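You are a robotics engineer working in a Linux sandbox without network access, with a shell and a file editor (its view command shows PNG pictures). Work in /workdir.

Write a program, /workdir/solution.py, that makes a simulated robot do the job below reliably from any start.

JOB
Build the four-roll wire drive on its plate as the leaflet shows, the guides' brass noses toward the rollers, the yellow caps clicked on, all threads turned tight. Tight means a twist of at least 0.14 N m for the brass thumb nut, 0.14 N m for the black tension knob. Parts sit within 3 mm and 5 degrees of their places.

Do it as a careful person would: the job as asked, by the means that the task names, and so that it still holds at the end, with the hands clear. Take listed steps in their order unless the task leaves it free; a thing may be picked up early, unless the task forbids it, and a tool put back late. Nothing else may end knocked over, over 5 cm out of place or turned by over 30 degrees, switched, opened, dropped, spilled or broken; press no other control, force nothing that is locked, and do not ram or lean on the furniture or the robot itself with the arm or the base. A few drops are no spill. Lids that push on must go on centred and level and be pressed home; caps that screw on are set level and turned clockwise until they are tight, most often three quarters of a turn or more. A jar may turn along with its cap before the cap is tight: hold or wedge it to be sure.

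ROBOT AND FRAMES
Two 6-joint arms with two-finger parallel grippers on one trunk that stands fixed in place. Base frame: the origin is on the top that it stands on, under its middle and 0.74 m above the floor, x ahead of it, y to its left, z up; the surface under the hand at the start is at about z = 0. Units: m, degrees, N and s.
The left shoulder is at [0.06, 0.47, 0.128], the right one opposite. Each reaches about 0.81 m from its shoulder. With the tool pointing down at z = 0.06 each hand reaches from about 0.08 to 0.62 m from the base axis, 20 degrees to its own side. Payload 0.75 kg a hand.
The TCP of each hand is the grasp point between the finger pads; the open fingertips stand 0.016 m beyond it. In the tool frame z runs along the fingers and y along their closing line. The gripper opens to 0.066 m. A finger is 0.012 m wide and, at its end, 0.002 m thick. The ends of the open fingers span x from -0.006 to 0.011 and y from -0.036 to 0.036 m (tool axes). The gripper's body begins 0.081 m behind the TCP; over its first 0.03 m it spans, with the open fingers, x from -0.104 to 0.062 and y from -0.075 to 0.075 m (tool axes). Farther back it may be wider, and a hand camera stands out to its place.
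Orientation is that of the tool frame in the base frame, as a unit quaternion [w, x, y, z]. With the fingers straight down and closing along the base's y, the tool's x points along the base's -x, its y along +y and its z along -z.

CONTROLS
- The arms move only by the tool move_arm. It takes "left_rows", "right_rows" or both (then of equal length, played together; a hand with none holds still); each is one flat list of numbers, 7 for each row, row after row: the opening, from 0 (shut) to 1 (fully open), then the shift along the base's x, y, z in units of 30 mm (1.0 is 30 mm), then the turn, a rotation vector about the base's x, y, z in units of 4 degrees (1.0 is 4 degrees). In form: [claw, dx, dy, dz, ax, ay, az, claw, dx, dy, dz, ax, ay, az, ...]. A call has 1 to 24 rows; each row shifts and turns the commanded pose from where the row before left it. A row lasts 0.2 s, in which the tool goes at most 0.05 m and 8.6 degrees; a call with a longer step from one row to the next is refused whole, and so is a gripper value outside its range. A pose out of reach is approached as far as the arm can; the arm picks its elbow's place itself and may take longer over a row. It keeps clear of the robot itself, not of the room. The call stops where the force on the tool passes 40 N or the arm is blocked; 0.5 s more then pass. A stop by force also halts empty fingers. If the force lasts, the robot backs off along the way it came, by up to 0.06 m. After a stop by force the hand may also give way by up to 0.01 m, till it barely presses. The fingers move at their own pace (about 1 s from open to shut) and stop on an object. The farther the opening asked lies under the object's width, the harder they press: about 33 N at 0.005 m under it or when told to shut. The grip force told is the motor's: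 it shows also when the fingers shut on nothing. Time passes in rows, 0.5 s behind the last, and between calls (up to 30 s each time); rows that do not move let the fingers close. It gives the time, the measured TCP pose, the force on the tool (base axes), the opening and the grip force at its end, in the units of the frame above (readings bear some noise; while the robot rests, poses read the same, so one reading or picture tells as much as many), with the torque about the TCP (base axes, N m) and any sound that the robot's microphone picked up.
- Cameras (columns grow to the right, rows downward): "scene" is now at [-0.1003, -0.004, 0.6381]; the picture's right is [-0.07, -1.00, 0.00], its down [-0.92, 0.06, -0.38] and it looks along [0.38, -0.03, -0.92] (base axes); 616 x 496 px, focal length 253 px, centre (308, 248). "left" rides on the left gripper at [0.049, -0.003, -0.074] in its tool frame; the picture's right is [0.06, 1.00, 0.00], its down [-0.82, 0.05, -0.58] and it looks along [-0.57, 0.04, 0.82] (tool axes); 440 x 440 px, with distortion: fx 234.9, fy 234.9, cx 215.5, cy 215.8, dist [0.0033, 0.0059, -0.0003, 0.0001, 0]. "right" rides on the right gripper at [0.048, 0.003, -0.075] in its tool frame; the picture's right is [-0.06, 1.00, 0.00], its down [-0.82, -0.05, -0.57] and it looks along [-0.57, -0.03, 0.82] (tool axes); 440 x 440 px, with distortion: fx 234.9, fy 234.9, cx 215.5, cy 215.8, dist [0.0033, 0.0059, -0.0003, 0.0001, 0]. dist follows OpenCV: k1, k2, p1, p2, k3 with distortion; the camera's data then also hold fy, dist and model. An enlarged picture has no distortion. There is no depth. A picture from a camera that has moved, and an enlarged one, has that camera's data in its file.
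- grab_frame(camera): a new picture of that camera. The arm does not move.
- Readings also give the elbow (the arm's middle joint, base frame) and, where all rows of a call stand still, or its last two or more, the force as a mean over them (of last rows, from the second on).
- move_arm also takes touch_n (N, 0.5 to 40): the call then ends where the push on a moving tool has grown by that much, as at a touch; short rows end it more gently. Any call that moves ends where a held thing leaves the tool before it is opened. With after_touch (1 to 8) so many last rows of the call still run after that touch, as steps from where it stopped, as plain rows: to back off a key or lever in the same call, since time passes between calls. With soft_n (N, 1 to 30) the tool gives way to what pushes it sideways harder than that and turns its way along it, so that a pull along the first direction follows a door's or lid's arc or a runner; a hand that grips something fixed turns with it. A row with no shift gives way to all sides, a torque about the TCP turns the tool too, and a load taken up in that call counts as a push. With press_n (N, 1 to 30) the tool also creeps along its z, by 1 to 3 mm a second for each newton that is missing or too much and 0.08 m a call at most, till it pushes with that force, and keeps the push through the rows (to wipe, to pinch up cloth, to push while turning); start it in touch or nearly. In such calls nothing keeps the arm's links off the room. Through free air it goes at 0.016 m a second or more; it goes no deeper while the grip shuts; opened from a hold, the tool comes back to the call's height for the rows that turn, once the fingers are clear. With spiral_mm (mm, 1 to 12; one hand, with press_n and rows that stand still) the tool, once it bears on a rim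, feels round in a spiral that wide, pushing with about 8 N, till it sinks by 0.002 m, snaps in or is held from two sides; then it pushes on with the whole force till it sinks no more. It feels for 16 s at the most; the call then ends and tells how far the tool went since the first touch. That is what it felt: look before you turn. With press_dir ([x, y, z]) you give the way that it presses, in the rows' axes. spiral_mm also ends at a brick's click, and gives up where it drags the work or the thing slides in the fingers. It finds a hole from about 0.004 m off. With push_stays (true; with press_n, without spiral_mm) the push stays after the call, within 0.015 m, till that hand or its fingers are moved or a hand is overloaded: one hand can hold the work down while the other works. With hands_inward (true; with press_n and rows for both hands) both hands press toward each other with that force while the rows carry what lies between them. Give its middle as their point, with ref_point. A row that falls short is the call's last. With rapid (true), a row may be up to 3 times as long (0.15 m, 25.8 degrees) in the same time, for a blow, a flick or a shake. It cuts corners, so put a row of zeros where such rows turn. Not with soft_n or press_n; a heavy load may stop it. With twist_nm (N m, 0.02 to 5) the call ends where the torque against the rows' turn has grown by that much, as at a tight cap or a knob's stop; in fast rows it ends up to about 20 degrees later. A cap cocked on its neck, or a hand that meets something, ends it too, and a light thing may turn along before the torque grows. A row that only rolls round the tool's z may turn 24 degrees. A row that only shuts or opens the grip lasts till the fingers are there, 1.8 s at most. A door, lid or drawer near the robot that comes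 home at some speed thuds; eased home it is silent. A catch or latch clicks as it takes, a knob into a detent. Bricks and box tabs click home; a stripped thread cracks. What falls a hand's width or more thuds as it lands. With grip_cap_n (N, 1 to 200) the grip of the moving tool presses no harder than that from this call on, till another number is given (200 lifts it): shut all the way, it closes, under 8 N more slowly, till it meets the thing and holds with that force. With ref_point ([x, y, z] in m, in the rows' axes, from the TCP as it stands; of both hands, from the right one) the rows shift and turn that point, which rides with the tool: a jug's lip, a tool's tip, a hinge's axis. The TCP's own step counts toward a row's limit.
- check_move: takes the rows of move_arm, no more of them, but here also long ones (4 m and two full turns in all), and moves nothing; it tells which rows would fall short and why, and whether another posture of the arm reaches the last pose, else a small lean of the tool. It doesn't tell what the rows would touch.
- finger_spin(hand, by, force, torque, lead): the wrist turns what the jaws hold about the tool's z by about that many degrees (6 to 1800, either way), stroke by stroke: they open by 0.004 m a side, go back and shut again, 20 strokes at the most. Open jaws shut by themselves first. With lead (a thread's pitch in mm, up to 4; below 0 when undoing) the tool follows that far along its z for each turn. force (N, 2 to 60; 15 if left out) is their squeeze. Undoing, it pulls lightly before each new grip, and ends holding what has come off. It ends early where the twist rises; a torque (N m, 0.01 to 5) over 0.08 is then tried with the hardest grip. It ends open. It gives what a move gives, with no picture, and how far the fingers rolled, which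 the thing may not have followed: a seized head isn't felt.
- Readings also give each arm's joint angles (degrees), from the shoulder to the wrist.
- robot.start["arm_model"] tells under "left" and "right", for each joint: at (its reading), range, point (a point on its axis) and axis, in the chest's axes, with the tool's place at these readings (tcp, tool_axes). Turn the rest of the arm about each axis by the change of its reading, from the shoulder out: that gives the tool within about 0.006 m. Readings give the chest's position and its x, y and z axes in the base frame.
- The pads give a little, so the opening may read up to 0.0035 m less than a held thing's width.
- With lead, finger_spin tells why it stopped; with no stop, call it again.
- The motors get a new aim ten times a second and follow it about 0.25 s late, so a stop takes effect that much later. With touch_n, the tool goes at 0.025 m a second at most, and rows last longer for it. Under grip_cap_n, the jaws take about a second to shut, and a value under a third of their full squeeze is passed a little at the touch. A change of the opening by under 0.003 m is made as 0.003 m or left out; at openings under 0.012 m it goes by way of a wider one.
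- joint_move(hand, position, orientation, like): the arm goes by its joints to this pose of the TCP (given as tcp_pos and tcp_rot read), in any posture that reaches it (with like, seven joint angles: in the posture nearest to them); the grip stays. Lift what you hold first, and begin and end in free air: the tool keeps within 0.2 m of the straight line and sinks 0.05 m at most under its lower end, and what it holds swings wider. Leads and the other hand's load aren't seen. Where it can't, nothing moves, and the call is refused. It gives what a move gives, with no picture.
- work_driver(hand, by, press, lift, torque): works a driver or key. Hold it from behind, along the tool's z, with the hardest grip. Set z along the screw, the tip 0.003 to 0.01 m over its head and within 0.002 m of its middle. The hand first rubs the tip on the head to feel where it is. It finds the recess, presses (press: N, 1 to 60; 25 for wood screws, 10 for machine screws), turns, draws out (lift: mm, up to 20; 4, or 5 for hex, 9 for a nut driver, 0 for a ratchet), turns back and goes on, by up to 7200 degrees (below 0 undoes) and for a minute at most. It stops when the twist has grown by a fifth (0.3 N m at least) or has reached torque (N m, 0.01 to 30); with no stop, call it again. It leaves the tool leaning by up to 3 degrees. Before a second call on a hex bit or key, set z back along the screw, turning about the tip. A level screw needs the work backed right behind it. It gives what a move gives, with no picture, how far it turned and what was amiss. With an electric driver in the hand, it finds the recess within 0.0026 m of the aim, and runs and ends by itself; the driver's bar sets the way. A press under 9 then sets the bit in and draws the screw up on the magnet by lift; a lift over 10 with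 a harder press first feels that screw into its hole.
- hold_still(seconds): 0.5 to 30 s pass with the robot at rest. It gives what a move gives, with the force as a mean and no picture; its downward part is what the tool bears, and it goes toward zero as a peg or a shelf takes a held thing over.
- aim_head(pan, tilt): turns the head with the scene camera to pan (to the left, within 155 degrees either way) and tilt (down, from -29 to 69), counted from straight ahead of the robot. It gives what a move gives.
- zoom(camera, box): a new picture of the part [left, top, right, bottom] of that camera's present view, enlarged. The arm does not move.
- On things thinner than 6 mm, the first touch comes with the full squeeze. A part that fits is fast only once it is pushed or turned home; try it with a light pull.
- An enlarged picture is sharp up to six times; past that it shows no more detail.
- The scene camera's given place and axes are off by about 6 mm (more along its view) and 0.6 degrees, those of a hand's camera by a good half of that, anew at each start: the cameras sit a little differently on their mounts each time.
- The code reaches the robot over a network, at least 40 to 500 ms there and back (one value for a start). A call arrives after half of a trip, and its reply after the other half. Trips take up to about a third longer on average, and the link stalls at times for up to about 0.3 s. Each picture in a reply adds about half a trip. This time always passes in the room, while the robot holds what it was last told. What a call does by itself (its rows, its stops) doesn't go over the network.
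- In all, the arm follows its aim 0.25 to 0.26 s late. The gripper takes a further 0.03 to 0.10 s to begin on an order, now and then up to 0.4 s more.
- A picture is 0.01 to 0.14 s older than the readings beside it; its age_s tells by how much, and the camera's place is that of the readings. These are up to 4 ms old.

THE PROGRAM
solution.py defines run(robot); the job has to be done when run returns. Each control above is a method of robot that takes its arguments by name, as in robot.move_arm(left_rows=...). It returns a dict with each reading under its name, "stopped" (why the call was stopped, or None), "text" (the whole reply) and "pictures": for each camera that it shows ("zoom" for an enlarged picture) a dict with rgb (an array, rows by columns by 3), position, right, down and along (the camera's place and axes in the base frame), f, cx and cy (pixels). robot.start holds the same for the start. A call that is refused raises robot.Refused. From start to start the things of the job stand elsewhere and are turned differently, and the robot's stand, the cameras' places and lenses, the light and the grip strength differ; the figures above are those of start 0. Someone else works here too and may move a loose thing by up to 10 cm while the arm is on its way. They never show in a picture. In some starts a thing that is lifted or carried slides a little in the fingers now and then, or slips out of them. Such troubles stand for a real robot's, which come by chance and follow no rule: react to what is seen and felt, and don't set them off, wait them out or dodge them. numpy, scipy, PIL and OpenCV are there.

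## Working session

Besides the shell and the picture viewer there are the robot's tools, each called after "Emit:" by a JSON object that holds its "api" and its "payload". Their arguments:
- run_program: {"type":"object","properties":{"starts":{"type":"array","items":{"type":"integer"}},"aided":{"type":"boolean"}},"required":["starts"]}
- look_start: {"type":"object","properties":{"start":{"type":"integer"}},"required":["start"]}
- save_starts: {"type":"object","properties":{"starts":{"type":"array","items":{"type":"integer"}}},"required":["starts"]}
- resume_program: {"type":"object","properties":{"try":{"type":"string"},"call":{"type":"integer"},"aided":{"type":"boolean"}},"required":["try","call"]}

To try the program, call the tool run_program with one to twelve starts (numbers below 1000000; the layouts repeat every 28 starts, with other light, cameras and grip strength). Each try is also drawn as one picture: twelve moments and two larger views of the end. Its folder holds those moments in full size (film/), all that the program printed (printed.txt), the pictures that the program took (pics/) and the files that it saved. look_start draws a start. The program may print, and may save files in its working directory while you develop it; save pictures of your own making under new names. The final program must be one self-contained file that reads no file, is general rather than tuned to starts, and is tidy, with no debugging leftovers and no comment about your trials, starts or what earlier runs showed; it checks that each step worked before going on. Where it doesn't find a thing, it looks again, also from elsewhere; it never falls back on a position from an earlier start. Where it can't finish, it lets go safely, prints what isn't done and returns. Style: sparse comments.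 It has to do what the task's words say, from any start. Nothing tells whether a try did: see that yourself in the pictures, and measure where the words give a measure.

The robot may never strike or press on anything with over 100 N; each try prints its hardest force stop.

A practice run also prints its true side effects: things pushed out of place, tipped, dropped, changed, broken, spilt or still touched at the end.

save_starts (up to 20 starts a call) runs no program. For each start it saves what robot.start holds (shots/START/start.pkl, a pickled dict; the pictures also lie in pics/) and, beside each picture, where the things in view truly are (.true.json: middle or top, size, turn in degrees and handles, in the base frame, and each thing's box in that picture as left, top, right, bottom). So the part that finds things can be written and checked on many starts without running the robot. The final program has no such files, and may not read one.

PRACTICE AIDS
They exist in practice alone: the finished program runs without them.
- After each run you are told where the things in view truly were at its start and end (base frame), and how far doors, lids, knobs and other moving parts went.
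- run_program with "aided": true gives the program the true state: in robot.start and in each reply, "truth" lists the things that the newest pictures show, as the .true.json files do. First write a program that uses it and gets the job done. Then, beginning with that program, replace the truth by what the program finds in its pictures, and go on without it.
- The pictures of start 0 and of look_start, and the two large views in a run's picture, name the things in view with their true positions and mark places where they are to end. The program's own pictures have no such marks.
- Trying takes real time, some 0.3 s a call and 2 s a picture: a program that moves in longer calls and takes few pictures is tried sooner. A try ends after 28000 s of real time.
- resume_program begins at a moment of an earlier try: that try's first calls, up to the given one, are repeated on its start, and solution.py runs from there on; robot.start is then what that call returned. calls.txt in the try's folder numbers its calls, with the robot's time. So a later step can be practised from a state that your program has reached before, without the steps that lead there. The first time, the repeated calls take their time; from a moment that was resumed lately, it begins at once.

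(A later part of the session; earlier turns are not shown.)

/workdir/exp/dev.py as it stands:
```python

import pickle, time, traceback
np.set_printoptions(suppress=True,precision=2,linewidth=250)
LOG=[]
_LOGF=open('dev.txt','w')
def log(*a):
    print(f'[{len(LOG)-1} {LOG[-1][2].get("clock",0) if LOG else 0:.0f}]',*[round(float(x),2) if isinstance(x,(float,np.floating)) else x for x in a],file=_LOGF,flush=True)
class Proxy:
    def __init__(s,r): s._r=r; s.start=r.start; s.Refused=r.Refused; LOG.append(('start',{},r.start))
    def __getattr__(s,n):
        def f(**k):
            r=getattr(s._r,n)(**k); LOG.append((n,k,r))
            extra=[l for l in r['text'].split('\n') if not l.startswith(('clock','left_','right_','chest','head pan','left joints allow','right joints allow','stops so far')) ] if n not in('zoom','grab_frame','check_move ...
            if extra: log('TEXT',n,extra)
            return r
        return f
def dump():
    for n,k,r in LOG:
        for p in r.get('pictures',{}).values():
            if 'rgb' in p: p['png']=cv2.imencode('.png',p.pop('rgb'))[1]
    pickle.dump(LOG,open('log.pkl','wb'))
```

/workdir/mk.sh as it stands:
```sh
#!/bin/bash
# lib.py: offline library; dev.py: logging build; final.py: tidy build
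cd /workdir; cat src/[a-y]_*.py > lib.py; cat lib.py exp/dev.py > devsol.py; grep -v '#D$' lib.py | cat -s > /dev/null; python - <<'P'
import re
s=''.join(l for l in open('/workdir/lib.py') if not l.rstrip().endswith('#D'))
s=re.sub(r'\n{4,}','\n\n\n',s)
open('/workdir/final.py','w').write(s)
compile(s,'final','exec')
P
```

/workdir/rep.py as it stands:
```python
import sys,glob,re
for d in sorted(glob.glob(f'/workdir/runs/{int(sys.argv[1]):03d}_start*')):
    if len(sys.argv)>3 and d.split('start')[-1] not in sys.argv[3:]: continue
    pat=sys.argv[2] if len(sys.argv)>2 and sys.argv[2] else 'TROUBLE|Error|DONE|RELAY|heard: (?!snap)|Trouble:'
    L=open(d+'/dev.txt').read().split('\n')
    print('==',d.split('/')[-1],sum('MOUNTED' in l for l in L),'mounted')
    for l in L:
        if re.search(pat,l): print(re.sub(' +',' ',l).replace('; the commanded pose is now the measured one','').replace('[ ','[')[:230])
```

Emit:
{"api": "run_program", "payload": {"starts": [75,56,57,58,59,60,61,62,63,64,65,66]}}

```text
start 75: the program ran to its end; ended at 1317 s after 808 calls; force stops 0; side effects: none; picture: runs/036_start75/film.png
truly, at the start (base frame, m): cream drive gear middle [0.231, 0.38, 0.011], turned -82.0 degrees; black hub gear middle [0.428, 0.138, 0.011], turned 22.0 degrees; red feed roller middle [0.298, -0.119, 0.006], turned -118.0 degrees; black hub gear middle [0.066, 0.208, 0.011], turned -93.0 degrees; red feed roller middle [0.154, -0.22, 0.006], turned -52.0 degrees; black hub gear middle [0.45, 0.377, 0.011], turned -141.0 degrees; green pressure roller middle [0.215, 0.102, 0.006], turned 98.0 degrees; black hub gear middle [0.356, 0.476, 0.011], turned -52.0 degrees; green pressure roller middle [0.232, -0.365, 0.006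], turned -77.0 degrees; blue inlet guide middle [0.166, 0.186, 0.016], turned 126.0 degrees; white middle guide middle [0.47, 0.503, 0.016], turned 126.0 degrees; orange outlet guide middle [0.322, 0.426, 0.016], turned -7.0 degrees; brass thumb nut middle [0.375, -0.275, 0.015], turned -32.0 degrees; brass thumb nut middle [0.377, -0.147, 0.015], turned 165.0 degrees; yellow axle cap middle [0.192, -0.068, 0.007], turned 133.0 degrees; yellow axle cap middle [0.032, -0.182, 0.007], turned -146.0 degrees
truly, at the end (base frame, m): cream drive gear middle [0.278, 0.07, 0.055], turned -111.0 degrees; black hub gear middle [0.334, 0.032, 0.055], turned 77.0 degrees; red feed roller middle [0.296, 0.108, 0.06], turned -178.0 degrees; black hub gear middle [0.334, 0.108, 0.055], turned -33.0 degrees; red feed roller middle [0.297, 0.032, 0.06], turned 23.0 degrees; black hub gear middle [0.296, 0.108, 0.055], turned 131.0 degrees; green pressure roller middle [0.333, 0.108, 0.06], turned 69.0 degrees; green pressure roller middle [0.334, 0.032, 0.06], turned -77.0 degrees; blue inlet guide middle [0.315, 0.145, 0.058], turned -90.0 degrees; white middle guide middle [0.315, 0.07, 0.058], turned 90.0 degrees; orange outlet guide middle [0.315, -0.006, 0.058], turned -90.0 degrees; brass thumb nut middle [0.296, 0.108, 0.081], turned 58.0 degrees; brass thumb nut middle [0.296, 0.032, 0.081], turned -176.0 degrees; yellow axle cap middle [0.334, 0.108, 0.073], turned 163.0 degrees; yellow axle cap middle [0.334, 0.032, 0.073], turned -175.0 degrees; black tension knob middle [0.369, 0.156, 0.084], turned 86.0 degrees
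The wire drive is built.

start 56: the program ran to its end; ended at 1240 s after 843 calls; force stops 0; side effects: none; picture: runs/036_start56/film.png
truly, at the start (base frame, m): cream drive gear middle [0.284, 0.35, 0.011], turned 120.0 degrees; black hub gear middle [0.349, 0.236, 0.011], turned 141.0 degrees; red feed roller middle [0.457, -0.173, 0.006], turned 170.0 degrees; black hub gear middle [0.165, -0.004, 0.011], turned -100.0 degrees; red feed roller middle [0.306, -0.36, 0.006], turned 38.0 degrees; black hub gear middle [0.391, 0.063, 0.011], turned -35.0 degrees; green pressure roller middle [0.286, -0.496, 0.006], turned -139.0 degrees; black hub gear middle [0.112, 0.064, 0.011], turned -41.0 degrees; green pressure roller middle [0.462, -0.355, 0.006], turned -104.0 degrees; blue inlet guide middle [0.34, 0.159, 0.016], turned 124.0 degrees; white middle guide middle [0.426, 0.211, 0.016], turned -50.0 degrees; orange outlet guide middle [0.225, 0.078, 0.016], turned -172.0 degrees; brass thumb nut middle [0.401, -0.277, 0.015], turned -102.0 degrees; brass thumb nut middle [0.217, -0.182, 0.015], turned 89.0 degrees; yellow axle cap middle [0.207, -0.37, 0.007], turned 125.0 degrees; yellow axle cap middle [0.372, -0.34, 0.007], turned 112.0 degrees
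truly, at the end (base frame, m): cream drive gear middle [0.278, -0.08, 0.055], turned 73.0 degrees; black hub gear middle [0.334, -0.042, 0.055], turned 156.0 degrees; red feed roller middle [0.297, -0.118, 0.06], turned 50.0 degrees; black hub gear middle [0.296, -0.042, 0.055], turned -143.0 degrees; red feed roller middle [0.297, -0.042, 0.06], turned 42.0 degrees; black hub gear middle [0.334, -0.118, 0.055], turned 43.0 degrees; green pressure roller middle [0.334, -0.117, 0.06], turned -108.0 degrees; black hub gear middle [0.296, -0.118, 0.055], turned -25.0 degrees; green pressure roller middle [0.333, -0.042, 0.06], turned -89.0 degrees; blue inlet guide middle [0.315, -0.004, 0.058], turned -90.0 degrees; white middle guide middle [0.315, -0.08, 0.058], turned -90.0 degrees; orange outlet guide middle [0.315, -0.156, 0.058], turned -90.0 degrees; brass thumb nut middle [0.296, -0.042, 0.081], turned -71.0 degrees; brass thumb nut middle [0.296, -0.118, 0.081], turned 149.0 degrees; yellow axle cap middle [0.334, -0.118, 0.073], turned 141.0 degrees; yellow axle cap middle [0.334, -0.042, 0.073], turned 142.0 degrees
The wire drive is built.

start 57: the program ran to its end; ended at 1248 s after 772 calls; force stops 0; side effects: none; picture: runs/036_start57/film.png
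truly, at the start (base frame, m): cream drive gear middle [0.122, 0.124, 0.011], turned -84.0 degrees; black hub gear middle [0.39, 0.281, 0.011], turned 113.0 degrees; red feed roller middle [0.45, -0.25, 0.006], turned -172.0 degrees; black hub gear middle [0.292, 0.393, 0.011], turned -112.0 degrees; red feed roller middle [0.367, -0.079, 0.006], turned -2.0 degrees; black hub gear middle [0.472, 0.232, 0.011], turned 90.0 degrees; green pressure roller middle [0.45, 0.179, 0.006], turned 2.0 degrees; black hub gear middle [0.37, 0.447, 0.011], turned -28.0 degrees; green pressure roller middle [0.203, -0.053, 0.006], turned 151.0 degrees; blue inlet guide middle [0.308, 0.468, 0.016], turned -148.0 degrees; white middle guide middle [0.112, 0.319, 0.016], turned 113.0 degrees; orange outlet guide middle [0.237, 0.562, 0.016], turned -15.0 degrees; brass thumb nut middle [0.404, -0.169, 0.015], turned 90.0 degrees; brass thumb nut middle [0.447, -0.063, 0.015], turned -62.0 degrees; yellow axle cap middle [0.201, -0.111, 0.007], turned 82.0 degrees; yellow axle cap middle [0.28, -0.037, 0.007], turned -51.0 degrees
truly, at the end (base frame, m): cream drive gear middle [0.278, 0.12, 0.055], turned -69.0 degrees; black hub gear middle [0.296, 0.082, 0.055], turned 123.0 degrees; red feed roller middle [0.296, 0.082, 0.06], turned -138.0 degrees; black hub gear middle [0.334, 0.158, 0.055], turned -128.0 degrees; red feed roller middle [0.296, 0.158, 0.06], turned 44.0 degrees; black hub gear middle [0.334, 0.082, 0.055], turned 120.0 degrees; green pressure roller middle [0.334, 0.082, 0.06], turned 77.0 degrees; black hub gear middle [0.296, 0.158, 0.055], turned -118.0 degrees; green pressure roller middle [0.334, 0.159, 0.06], turned -164.0 degrees; blue inlet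 guide middle [0.315, 0.195, 0.058], turned -90.0 degrees; white middle guide middle [0.315, 0.12, 0.058], turned 90.0 degrees; orange outlet guide middle [0.315, 0.045, 0.058], turned -90.0 degrees; brass thumb nut middle [0.296, 0.158, 0.081], turned 171.0 degrees; brass thumb nut middle [0.296, 0.082, 0.081], turned 19.0 degrees; yellow axle cap middle [0.334, 0.082, 0.073], turned 97.0 degrees; yellow axle cap middle [0.334, 0.158, 0.073], turned -22.0 degrees
The wire drive is built.

start 58: the program ran to its end; ended at 1452 s after 855 calls; force stops 0; side effects: none; picture: runs/036_start58/film.png
truly, at the start (base frame, m): cream drive gear middle [0.055, 0.101, 0.011], turned 160.0 degrees; black hub gear middle [0.127, 0.054, 0.011], turned 20.0 degrees; red feed roller middle [0.337, -0.361, 0.006], turned 28.0 degrees; black hub gear middle [0.471, 0.331, 0.011], turned -88.0 degrees; red feed roller middle [0.084, -0.076, 0.006], turned 56.0 degrees; black hub gear middle [0.414, 0.186, 0.011], turned -168.0 degrees; green pressure roller middle [0.311, -0.137, 0.006], turned 65.0 degrees; black hub gear middle [0.13, 0.295, 0.011], turned 177.0 degrees; green pressure roller middle [0.218, -0.285, 0.006], turned 77.0 degrees; blue inlet guide middle [0.286, 0.185, 0.016], turned -121.0 degrees; white middle guide middle [0.135, 0.135, 0.016], turned -108.0 degrees; orange outlet guide middle [0.207, 0.459, 0.016], turned 136.0 degrees; brass thumb nut middle [0.292, -0.232, 0.015], turned -94.0 degrees; brass thumb nut middle [-0.012, -0.183, 0.015], turned 104.0 degrees; yellow axle cap middle [0.416, -0.327, 0.007], turned -129.0 degrees; yellow axle cap middle [0.227, -0.218, 0.007], turned -76.0 degrees
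truly, at the end (base frame, m): cream drive gear middle [0.178, 0.02, 0.055], turned 129.0 degrees; black hub gear middle [0.234, -0.018, 0.055], turned 46.0 degrees; red feed roller middle [0.196, 0.059, 0.06], turned 43.0 degrees; black hub gear middle [0.196, 0.058, 0.055], turned -163.0 degrees; red feed roller middle [0.196, -0.018, 0.06], turned 116.0 degrees; black hub gear middle [0.196, -0.018, 0.055], turned -138.0 degrees; green pressure roller middle [0.234, 0.057, 0.06], turned 20.0 degrees; black hub gear middle [0.234, 0.058, 0.055], turned -137.0 degrees; green pressure roller middle [0.234, -0.019, 0.06], turned 40.0 degrees; blue inlet guide middle [0.215, 0.096, 0.058], turned -90.0 degrees; white middle guide middle [0.215, 0.02, 0.058], turned -90.0 degrees; orange outlet guide middle [0.215, -0.055, 0.058], turned -89.0 degrees; brass thumb nut middle [0.196, -0.018, 0.081], turned -74.0 degrees; brass thumb nut middle [0.196, 0.058, 0.081], turned 78.0 degrees; yellow axle cap middle [0.234, -0.018, 0.073], turned -38.0 degrees; yellow axle cap middle [0.234, 0.058, 0.074], turned -61.0 degrees
The wire drive is built.

start 59: the program ran to its end; ended at 1141 s after 788 calls; force stops 0; side effects: none; picture: runs/036_start59/film.png
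truly, at the start (base frame, m): cream drive gear middle [0.226, 0.314, 0.011], turned 77.0 degrees; black hub gear middle [0.16, 0.033, 0.011], turned -80.0 degrees; red feed roller middle [0.065, -0.306, 0.006], turned -117.0 degrees; black hub gear middle [0.394, 0.085, 0.011], turned -167.0 degrees; red feed roller middle [0.167, -0.373, 0.006], turned 144.0 degrees; black hub gear middle [0.327, 0.237, 0.011], turned 73.0 degrees; green pressure roller middle [0.061, -0.204, 0.006], turned 20.0 degrees; black hub gear middle [0.243, 0.504, 0.011], turned -4.0 degrees; green pressure roller middle [0.264, -0.16, 0.006], turned -161.0 degrees; blue inlet guide middle [0.152, 0.189, 0.016], turned 144.0 degrees; white middle guide middle [0.283, 0.345, 0.016], turned -109.0 degrees; orange outlet guide middle [0.171, 0.282, 0.016], turned -72.0 degrees; brass thumb nut middle [0.454, -0.293, 0.015], turned 14.0 degrees; brass thumb nut middle [0.238, -0.273, 0.015], turned -144.0 degrees; yellow axle cap middle [0.45, 0.13, 0.007], turned 43.0 degrees; yellow axle cap middle [0.168, -0.126, 0.007], turned -73.0 degrees
truly, at the end (base frame, m): cream drive gear middle [0.228, 0.02, 0.055], turned 50.0 degrees; black hub gear middle [0.284, -0.018, 0.055], turned -66.0 degrees; red feed roller middle [0.246, 0.059, 0.06], turned -177.0 degrees; black hub gear middle [0.246, -0.018, 0.055], turned -121.0 degrees; red feed roller middle [0.246, -0.018, 0.06], turned -76.0 degrees; black hub gear middle [0.246, 0.058, 0.055], turned 30.0 degrees; green pressure roller middle [0.284, -0.018, 0.06], turned -42.0 degrees; black hub gear middle [0.284, 0.058, 0.055], turned -44.0 degrees; green pressure roller middle [0.284, 0.059, 0.06], turned 167.0 degrees; blue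 inlet guide middle [0.265, 0.096, 0.058], turned -90.0 degrees; white middle guide middle [0.265, 0.02, 0.058], turned -90.0 degrees; orange outlet guide middle [0.265, -0.055, 0.058], turned -90.0 degrees; brass thumb nut middle [0.246, 0.058, 0.081], turned 72.0 degrees; brass thumb nut middle [0.246, -0.018, 0.081], turned -123.0 degrees; yellow axle cap middle [0.284, 0.058, 0.073], turned 73.0 degrees; yellow axle cap middle [0.284, -0.018, 0.074], turned -103.0 degrees
The wire drive is built.

start 60: the program ran to its end; ended at 1495 s after 811 calls; force stops 0; side effects: none; picture: runs/036_start60/film.png
truly, at the start (base frame, m): cream drive gear middle [0.345, 0.153, 0.011], turned 24.0 degrees; black hub gear middle [0.151, 0.064, 0.011], turned -77.0 degrees; red feed roller middle [0.273, -0.418, 0.006], turned -169.0 degrees; black hub gear middle [0.34, 0.323, 0.011], turned -173.0 degrees; red feed roller middle [0.382, -0.43, 0.006], turned 174.0 degrees; black hub gear middle [0.204, 0.18, 0.011], turned 109.0 degrees; green pressure roller middle [0.29, -0.29, 0.006], turned -179.0 degrees; black hub gear middle [0.12, 0.328, 0.011], turned 20.0 degrees; green pressure roller middle [0.166, -0.011, 0.006], turned 47.0 degrees; blue inlet guide middle [0.502, 0.16, 0.016], turned -113.0 degrees; white middle guide middle [0.285, 0.217, 0.016], turned 150.0 degrees; orange outlet guide middle [0.187, 0.348, 0.016], turned 41.0 degrees; brass thumb nut middle [0.539, -0.233, 0.015], turned 133.0 degrees; brass thumb nut middle [0.325, -0.361, 0.015], turned 21.0 degrees; yellow axle cap middle [0.187, -0.208, 0.007], turned -74.0 degrees; yellow axle cap middle [0.232, -0.257, 0.007], turned -77.0 degrees
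truly, at the end (base frame, m): cream drive gear middle [0.278, -0.03, 0.055], turned 10.0 degrees; black hub gear middle [0.296, 0.008, 0.055], turned -107.0 degrees; red feed roller middle [0.296, -0.068, 0.06], turned 146.0 degrees; black hub gear middle [0.334, 0.008, 0.055], turned -171.0 degrees; red feed roller middle [0.296, 0.008, 0.06], turned -156.0 degrees; green pressure roller middle [0.334, 0.008, 0.06], turned 166.0 degrees; black hub gear middle [0.334, -0.068, 0.055], turned -148.0 degrees; green pressure roller middle [0.334, -0.068, 0.06], turned 2.0 degrees; blue inlet guide middle [0.315, 0.045, 0.058], turned -90.0 degrees; white middle guide middle [0.315, -0.03, 0.058], turned 90.0 degrees; orange outlet guide middle [0.315, -0.105, 0.058], turned -90.0 degrees; brass thumb nut middle [0.296, -0.068, 0.081], turned -147.0 degrees; brass thumb nut middle [0.296, 0.008, 0.081], turned 67.0 degrees; yellow axle cap middle [0.334, 0.008, 0.074], turned -74.0 degrees; yellow axle cap middle [0.334, -0.068, 0.073], turned -62.0 degrees; black tension knob middle [0.369, 0.056, 0.084], turned -23.0 degrees
The wire drive is built.

start 61: the program ran to its end; ended at 1123 s after 756 calls; force stops 0; side effects: none; picture: runs/036_start61/film.png
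truly, at the start (base frame, m): cream drive gear middle [0.125, 0.114, 0.011], turned -102.0 degrees; black hub gear middle [0.416, 0.295, 0.011], turned -123.0 degrees; red feed roller middle [0.41, -0.14, 0.006], turned -151.0 degrees; black hub gear middle [0.241, 0.216, 0.011], turned -80.0 degrees; red feed roller middle [0.456, -0.031, 0.006], turned 19.0 degrees; black hub gear middle [0.429, 0.396, 0.011], turned 145.0 degrees; green pressure roller middle [0.291, -0.164, 0.006], turned 121.0 degrees; black hub gear middle [0.341, 0.156, 0.011], turned 121.0 degrees; green pressure roller middle [0.174, -0.02, 0.006], turned 159.0 degrees; blue inlet guide middle [0.027, 0.093, 0.016], turned -153.0 degrees; white middle guide middle [0.103, 0.303, 0.016], turned -1.0 degrees; orange outlet guide middle [0.12, 0.209, 0.016], turned -9.0 degrees; brass thumb nut middle [0.304, -0.384, 0.015], turned -164.0 degrees; brass thumb nut middle [0.209, -0.146, 0.015], turned 115.0 degrees; yellow axle cap middle [0.32, -0.265, 0.007], turned 86.0 degrees; yellow axle cap middle [0.35, -0.383, 0.007], turned 0.0 degrees
truly, at the end (base frame, m): cream drive gear middle [0.228, 0.02, 0.055], turned -118.0 degrees; black hub gear middle [0.246, -0.018, 0.055], turned -122.0 degrees; red feed roller middle [0.246, 0.058, 0.06], turned -158.0 degrees; black hub gear middle [0.284, 0.058, 0.055], turned -48.0 degrees; red feed roller middle [0.246, -0.018, 0.06], turned 78.0 degrees; black hub gear middle [0.246, 0.058, 0.055], turned 73.0 degrees; green pressure roller middle [0.283, 0.059, 0.06], turned 106.0 degrees; black hub gear middle [0.284, -0.018, 0.055], turned -165.0 degrees; green pressure roller middle [0.284, -0.018, 0.06], turned -168.0 degrees; blue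 inlet guide middle [0.265, 0.096, 0.058], turned -90.0 degrees; white middle guide middle [0.265, 0.02, 0.058], turned -89.0 degrees; orange outlet guide middle [0.265, -0.056, 0.058], turned -90.0 degrees; brass thumb nut middle [0.246, -0.018, 0.081], turned -116.0 degrees; brass thumb nut middle [0.246, 0.058, 0.081], turned 135.0 degrees; yellow axle cap middle [0.284, 0.058, 0.073], turned 103.0 degrees; yellow axle cap middle [0.284, -0.018, 0.073], turned 46.0 degrees
The wire drive is built.

start 62: the program ran to its end; ended at 1183 s after 824 calls; force stops 0; side effects: none; picture: runs/036_start62/film.png
truly, at the start (base frame, m): cream drive gear middle [0.214, 0.033, 0.011], turned 57.0 degrees; black hub gear middle [0.262, 0.35, 0.011], turned -8.0 degrees; red feed roller middle [0.451, -0.114, 0.006], turned -121.0 degrees; black hub gear middle [0.168, 0.122, 0.011], turned 119.0 degrees; red feed roller middle [0.22, -0.476, 0.006], turned -32.0 degrees; black hub gear middle [0.516, 0.214, 0.011], turned 71.0 degrees; green pressure roller middle [0.383, -0.221, 0.006], turned -59.0 degrees; black hub gear middle [0.408, 0.132, 0.011], turned 34.0 degrees; green pressure roller middle [0.435, -0.307, 0.006], turned -96.0 degrees; blue inlet guide middle [0.23, 0.181, 0.016], turned -40.0 degrees; white middle guide middle [0.383, 0.353, 0.016], turned 99.0 degrees; orange outlet guide middle [0.415, 0.208, 0.016], turned -178.0 degrees; brass thumb nut middle [0.063, -0.125, 0.015], turned 27.0 degrees; brass thumb nut middle [0.503, -0.215, 0.015], turned -153.0 degrees; yellow axle cap middle [0.219, -0.155, 0.007], turned 96.0 degrees; yellow axle cap middle [0.219, -0.106, 0.007], turned -30.0 degrees
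truly, at the end (base frame, m): cream drive gear middle [0.278, -0.03, 0.055], turned -5.0 degrees; black hub gear middle [0.334, 0.008, 0.055], turned -9.0 degrees; red feed roller middle [0.296, -0.067, 0.06], turned 120.0 degrees; black hub gear middle [0.334, -0.068, 0.055], turned 75.0 degrees; red feed roller middle [0.296, 0.008, 0.06], turned -1.0 degrees; black hub gear middle [0.296, -0.068, 0.055], turned 43.0 degrees; green pressure roller middle [0.334, -0.068, 0.06], turned -73.0 degrees; black hub gear middle [0.296, 0.008, 0.055], turned -11.0 degrees; green pressure roller middle [0.334, 0.008, 0.06], turned -96.0 degrees; blue inlet guide middle [0.315, 0.046, 0.058], turned -90.0 degrees; white middle guide middle [0.315, -0.03, 0.058], turned 90.0 degrees; orange outlet guide middle [0.315, -0.105, 0.058], turned -90.0 degrees; brass thumb nut middle [0.296, 0.008, 0.081], turned 28.0 degrees; brass thumb nut middle [0.296, -0.068, 0.081], turned -166.0 degrees; yellow axle cap middle [0.334, 0.008, 0.073], turned 111.0 degrees; yellow axle cap middle [0.334, -0.068, 0.073], turned 32.0 degrees
The wire drive is built.

start 63: the program ran to its end; ended at 1263 s after 820 calls; force stops 0; side effects: none; picture: runs/036_start63/film.png
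truly, at the start (base frame, m): cream drive gear middle [0.158, 0.128, 0.011], turned 115.0 degrees; black hub gear middle [0.231, 0.286, 0.011], turned -108.0 degrees; red feed roller middle [0.274, -0.077, 0.006], turned -154.0 degrees; black hub gear middle [0.464, 0.266, 0.011], turned 25.0 degrees; red feed roller middle [0.205, -0.008, 0.006], turned 138.0 degrees; black hub gear middle [0.582, 0.387, 0.011], turned 158.0 degrees; green pressure roller middle [0.499, -0.028, 0.006], turned -171.0 degrees; black hub gear middle [0.356, 0.526, 0.011], turned -36.0 degrees; green pressure roller middle [0.425, -0.147, 0.006], turned -170.0 degrees; blue inlet guide middle [0.234, 0.413, 0.016], turned -15.0 degrees; white middle guide middle [0.307, 0.443, 0.016], turned -70.0 degrees; orange outlet guide middle [0.442, 0.384, 0.016], turned -163.0 degrees; brass thumb nut middle [0.224, 0.061, 0.015], turned 34.0 degrees; brass thumb nut middle [0.204, -0.26, 0.015], turned -112.0 degrees; yellow axle cap middle [0.349, -0.039, 0.007], turned -143.0 degrees; yellow axle cap middle [0.485, 0.047, 0.007], turned 170.0 degrees
truly, at the end (base frame, m): cream drive gear middle [0.278, 0.12, 0.055], turned 131.0 degrees; black hub gear middle [0.334, 0.158, 0.055], turned -94.0 degrees; red feed roller middle [0.296, 0.082, 0.06], turned -139.0 degrees; black hub gear middle [0.296, 0.082, 0.055], turned -19.0 degrees; red feed roller middle [0.297, 0.158, 0.06], turned -74.0 degrees; black hub gear middle [0.334, 0.082, 0.055], turned -38.0 degrees; green pressure roller middle [0.334, 0.158, 0.06], turned -132.0 degrees; black hub gear middle [0.296, 0.158, 0.055], turned -140.0 degrees; green pressure roller middle [0.334, 0.082, 0.06], turned 130.0 degrees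; blue inlet guide middle [0.315, 0.196, 0.058], turned -90.0 degrees; white middle guide middle [0.315, 0.12, 0.058], turned -90.0 degrees; orange outlet guide middle [0.315, 0.044, 0.058], turned -91.0 degrees; brass thumb nut middle [0.296, 0.158, 0.081], turned -25.0 degrees; brass thumb nut middle [0.296, 0.082, 0.081], turned -12.0 degrees; yellow axle cap middle [0.334, 0.082, 0.073], turned -38.0 degrees; yellow axle cap middle [0.334, 0.158, 0.073], turned 170.0 degrees
The wire drive is built.

start 64: the program ran to its end; ended at 1687 s after 887 calls; force stops 0; side effects: none; picture: runs/036_start64/film.png
truly, at the start (base frame, m): cream drive gear middle [0.268, 0.455, 0.011], turned 81.0 degrees; black hub gear middle [0.425, 0.154, 0.011], turned 151.0 degrees; red feed roller middle [0.445, -0.036, 0.006], turned 108.0 degrees; black hub gear middle [0.153, 0.232, 0.011], turned 85.0 degrees; red feed roller middle [0.247, -0.178, 0.006], turned 84.0 degrees; black hub gear middle [0.274, 0.264, 0.011], turned -98.0 degrees; green pressure roller middle [0.475, -0.292, 0.006], turned 118.0 degrees; black hub gear middle [0.339, 0.217, 0.011], turned 62.0 degrees; green pressure roller middle [0.164, 0.009, 0.006], turned 106.0 degrees; blue inlet guide middle [0.36, 0.282, 0.016], turned 29.0 degrees; white middle guide middle [0.456, 0.348, 0.016], turned 116.0 degrees; orange outlet guide middle [0.197, 0.347, 0.016], turned 95.0 degrees; brass thumb nut middle [0.336, -0.136, 0.015], turned 179.0 degrees; brass thumb nut middle [0.39, -0.095, 0.015], turned -82.0 degrees; yellow axle cap middle [0.503, -0.094, 0.007], turned -155.0 degrees; yellow axle cap middle [0.258, -0.3, 0.007], turned 4.0 degrees
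truly, at the end (base frame, m): cream drive gear middle [0.278, 0.07, 0.055], turned 22.0 degrees; black hub gear middle [0.334, 0.032, 0.055], turned 125.0 degrees; red feed roller middle [0.296, 0.032, 0.06], turned -132.0 degrees; black hub gear middle [0.296, 0.032, 0.055], turned 117.0 degrees; red feed roller middle [0.296, 0.108, 0.06], turned 28.0 degrees; black hub gear middle [0.296, 0.108, 0.055], turned -142.0 degrees; green pressure roller middle [0.334, 0.032, 0.06], turned -102.0 degrees; black hub gear middle [0.334, 0.108, 0.055], turned 123.0 degrees; green pressure roller middle [0.334, 0.108, 0.06], turned 165.0 degrees; blue inlet guide middle [0.315, 0.145, 0.058], turned -90.0 degrees; white middle guide middle [0.315, 0.07, 0.058], turned 90.0 degrees; orange outlet guide middle [0.315, -0.005, 0.058], turned -90.0 degrees; brass thumb nut middle [0.296, 0.032, 0.081], turned 92.0 degrees; brass thumb nut middle [0.296, 0.108, 0.081], turned -49.0 degrees; yellow axle cap middle [0.334, 0.108, 0.073], turned -155.0 degrees; yellow axle cap middle [0.334, 0.032, 0.073], turned 18.0 degrees
The wire drive is built.

start 65: the program ran to its end; ended at 1291 s after 841 calls; force stops 0; side effects: none; picture: runs/036_start65/film.png
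truly, at the start (base frame, m): cream drive gear middle [0.202, -0.085, 0.011], turned 62.0 degrees; black hub gear middle [0.07, 0.295, 0.011], turned 90.0 degrees; red feed roller middle [0.273, -0.168, 0.006], turned 81.0 degrees; black hub gear middle [0.389, 0.231, 0.011], turned 48.0 degrees; red feed roller middle [0.446, -0.281, 0.006], turned -12.0 degrees; black hub gear middle [0.51, 0.187, 0.011], turned -2.0 degrees; green pressure roller middle [0.449, -0.034, 0.006], turned 14.0 degrees; black hub gear middle [0.529, 0.421, 0.011], turned 84.0 degrees; green pressure roller middle [0.135, -0.209, 0.006], turned 144.0 degrees; blue inlet guide middle [0.25, 0.471, 0.016], turned 55.0 degrees; white middle guide middle [0.581, 0.262, 0.016], turned 67.0 degrees; orange outlet guide middle [0.184, 0.064, 0.016], turned -105.0 degrees; brass thumb nut middle [0.298, -0.321, 0.015], turned -104.0 degrees; brass thumb nut middle [0.514, -0.099, 0.015], turned -21.0 degrees; yellow axle cap middle [0.224, 0.118, 0.007], turned 56.0 degrees; yellow axle cap middle [0.36, -0.207, 0.007], turned 87.0 degrees
truly, at the end (base frame, m): cream drive gear middle [0.278, 0.07, 0.055], turned 76.0 degrees; red feed roller middle [0.296, 0.032, 0.06], turned 169.0 degrees; black hub gear middle [0.296, 0.108, 0.055], turned 17.0 degrees; red feed roller middle [0.295, 0.108, 0.06], turned -43.0 degrees; black hub gear middle [0.334, 0.032, 0.055], turned 41.0 degrees; green pressure roller middle [0.333, 0.108, 0.06], turned -77.0 degrees; black hub gear middle [0.334, 0.108, 0.055], turned 51.0 degrees; green pressure roller middle [0.334, 0.032, 0.06], turned 99.0 degrees; blue inlet guide middle [0.315, 0.146, 0.058], turned -90.0 degrees; white middle guide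 middle [0.315, 0.07, 0.058], turned -90.0 degrees; orange outlet guide middle [0.315, -0.006, 0.058], turned -90.0 degrees; brass thumb nut middle [0.296, 0.108, 0.081], turned -27.0 degrees; brass thumb nut middle [0.296, 0.032, 0.081], turned -67.0 degrees; yellow axle cap middle [0.334, 0.032, 0.074], turned -155.0 degrees; yellow axle cap middle [0.334, 0.108, 0.073], turned 57.0 degrees; black tension knob middle [0.369, 0.156, 0.084], turned -77.0 degrees
The wire drive is built.

start 66: the program ran to its end; ended at 1153 s after 768 calls; force stops 0; side effects: none; picture: runs/036_start66/film.png
truly, at the start (base frame, m): cream drive gear middle [0.051, 0.201, 0.011], turned 66.0 degrees; black hub gear middle [0.309, 0.201, 0.011], turned 5.0 degrees; red feed roller middle [0.337, -0.323, 0.006], turned -33.0 degrees; black hub gear middle [0.124, -0.011, 0.011], turned 134.0 degrees; red feed roller middle [0.2, -0.288, 0.006], turned 174.0 degrees; black hub gear middle [0.459, 0.176, 0.011], turned -31.0 degrees; green pressure roller middle [0.227, -0.16, 0.006], turned -100.0 degrees; black hub gear middle [0.405, 0.078, 0.011], turned 43.0 degrees; green pressure roller middle [0.15, -0.148, 0.006], turned -68.0 degrees; blue inlet guide middle [0.103, 0.335, 0.016], turned 20.0 degrees; white middle guide middle [0.401, 0.288, 0.016], turned -47.0 degrees; orange outlet guide middle [0.118, 0.141, 0.016], turned 23.0 degrees; brass thumb nut middle [0.184, -0.345, 0.015], turned 116.0 degrees; brass thumb nut middle [0.264, -0.242, 0.015], turned -36.0 degrees; yellow axle cap middle [0.499, -0.288, 0.007], turned -80.0 degrees; yellow axle cap middle [0.259, -0.297, 0.007], turned 102.0 degrees
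truly, at the end (base frame, m): cream drive gear middle [0.228, 0.02, 0.055], turned 96.0 degrees; black hub gear middle [0.246, 0.058, 0.055], turned -37.0 degrees; red feed roller middle [0.246, 0.057, 0.06], turned -33.0 degrees; black hub gear middle [0.284, -0.018, 0.055], turned 133.0 degrees; red feed roller middle [0.246, -0.018, 0.06], turned -81.0 degrees; black hub gear middle [0.246, -0.018, 0.055], turned 14.0 degrees; green pressure roller middle [0.283, 0.058, 0.06], turned -130.0 degrees; black hub gear middle [0.284, 0.058, 0.055], turned 104.0 degrees; green pressure roller middle [0.284, -0.018, 0.06], turned -113.0 degrees; blue inlet guide middle [0.265, 0.095, 0.058], turned -90.0 degrees; white middle guide middle [0.265, 0.02, 0.058], turned -90.0 degrees; orange outlet guide middle [0.265, -0.055, 0.058], turned -90.0 degrees; brass thumb nut middle [0.246, -0.018, 0.081], turned 136.0 degrees; brass thumb nut middle [0.246, 0.058, 0.081], turned -1.0 degrees; yellow axle cap middle [0.284, 0.058, 0.073], turned -19.0 degrees; yellow axle cap middle [0.284, -0.018, 0.073], turned 118.0 degrees
The wire drive is built.
```

```bash
cd /workdir; python rep.py 36 'TROUBLE|Error|UNSEEN|REFUSED|CLICK (22|27)|crack' | cut -c1-150 | head -60; for d in runs/036_*; do grep -h TWISTS $d/dev.txt | awk '{printf "%s ", $4}'; echo -n '| '; done
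```

```text
== 036_start56 18 mounted
[346 0] TROUBLE white middle guide (middle) the white middle guide (middle) did not go onto its peg
[364 0] TROUBLE white middle guide (middle) the white middle guide (middle) did not go onto its peg
== 036_start57 18 mounted
== 036_start58 18 mounted
[252 384] TROUBLE green pressure roller (rear left) the right arm did not get there: stopped in row 6 (right hand): the held thing left the tool
[390 0] REFUSED left [207.3 457.45 29.87] 4.4 left hand would fall short: row 8 (row 8: the arm would meet the robot's body; short by 0.004 m and 0.0 
[490 723] TROUBLE brass thumb nut (front left) the right arm did not get there: stopped in row 6 (right hand): the held thing left the tool
== 036_start59 18 mounted
[160 0] UNSEEN black hub gear [166.1 34.67 -0.01] 0.94
== 036_start60 18 mounted
[125 0] TROUBLE black hub gear (front right) the black hub gear (front right) did not go home
[127 239] TROUBLE black hub gear (front right) the black hub gear has slid in the fingers
== 036_start61 18 mounted
== 036_start62 18 mounted
[402 519] TROUBLE orange outlet guide (right) the orange outlet guide (right) could not be lined up
== 036_start63 18 mounted
[236 328] TROUBLE green pressure roller (rear left) the left arm did not get there: stopped in row 6 (left hand): the held thing left the tool
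[556 780] TROUBLE brass thumb nut (front right) the right arm did not get there: stopped in row 4 (right hand): the held thing left the tool
== 036_start64 18 mounted
[272 436] TROUBLE green pressure roller (rear right) the right arm did not get there: stopped in row 4 (right hand): the held thing left the tool
[512 840] TROUBLE brass thumb nut (front left) the left arm did not get there: stopped in row 6 (left hand): the held thing left the tool
== 036_start65 18 mounted
== 036_start66 18 mounted
[371 0] TROUBLE orange outlet guide (right) the orange outlet guide (right) did not go home
== 036_start75 18 mounted
0.24 0.28 0.23 0.25 | 0.25 0.24 0.25 0.25 | 0.23 0.24 0.24 0.24 | 0.26 0.23 0.23 0.24 | 0.25 0.24 0.23 0.23 | 0.25 0.25 0.23 0.25 | 0.24 0.23 0.23 0.24 | 0.25 0.28 0.23 0.31 | 0.24 0.25 0.29 0.24 | 0.24 0.24 0.23 0.26 | 0.24 0.24 0.23 0.23 | 0.2 0.2 0.23 0.23 0.25 | 
```

```bash
cd /workdir && ./mk.sh && wc -l final.py && grep -n 'log(\|dbg\|#' final.py | head -80; python -m pyflakes final.py 2>&1 | head
```

```text
1849 final.py
12:# ---------------------------------------------------------------- geometry
79:# ---------------------------------------------------------------- shapes
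81:# Typical colour and how much its brightness varies. "face" and "side" give edges of any colour, "mixed" gives none.
126:# Each part has a plain shape, to find it on the table, and a fine one, to measure it from close by.
185:            if material == "white":  # only the upper face is brighter than the table
210:# Turns and tilts of a fallen part: on its side or its head; a guide also on a nose and either edge, or on its back.
239:# The plate frame: origin on its top under the middle guide, x toward the motor, y toward WIRE IN.
284:# ---------------------------------------------------------------- fitting shapes to pictures
454:# ---------------------------------------------------------------- arms
459:LEAST_FOLD = 8 * DEG  # an elbow that has gone through straight does not come back
463:# Points on the gripper in the tool frame: the box that the robot keeps off the arm's stand; its rail, camera and bracket.
747:# ---------------------------------------------------------------- calibration
800:# ---------------------------------------------------------------- finding things in pictures
816:        image = np.log(image + 20)
837:    warmth = np.log(from_above(view, view.smooth, 0, xs, ys) + 5) @ np.float32([1, -1, 0])
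1003:# ---------------------------------------------------------------- grasps and the room they need
1007:EDGE_LEANS = (-35, -25, -15, -2, 2, 15, 25, 35)  # these take a part out of a tight spot with the fingers' edges
1008:FEET = {DRIVE_GEAR: (42.0, 4.7), HUB_GEAR: (36.0, 4.7), NUT: (27.0, 3), KNOB: (19.5, 6)}  # width and height
1061:        if lengthwise and abs(lean) < 60:  # above the noses
1063:        elif lengthwise or abs(lean) > (60 if kind in GEARS else 120):  # by the foot
1066:        elif abs(lean) < 60:  # the lower corners of the fingertips keep their height
1144:# ---------------------------------------------------------------- the bench
1293:# ---------------------------------------------------------------- the job
1301:TWIST_MARGINS = (1.6, 1.25, 1.2, 1.1)  # the more often a twist has been read, the less noise is left in its mean
1378:    # ---- moving about
1386:            arm.jump(arm.park)  # a stop of the other arm has reset this one's command too
1413:    # ---- planning
1469:    # ---- fetching
1568:    # ---- mounting
1723:        if kind.is_guide:  # glare may wash out the colour of its flat top
python3.13: No module named pyflakes
```

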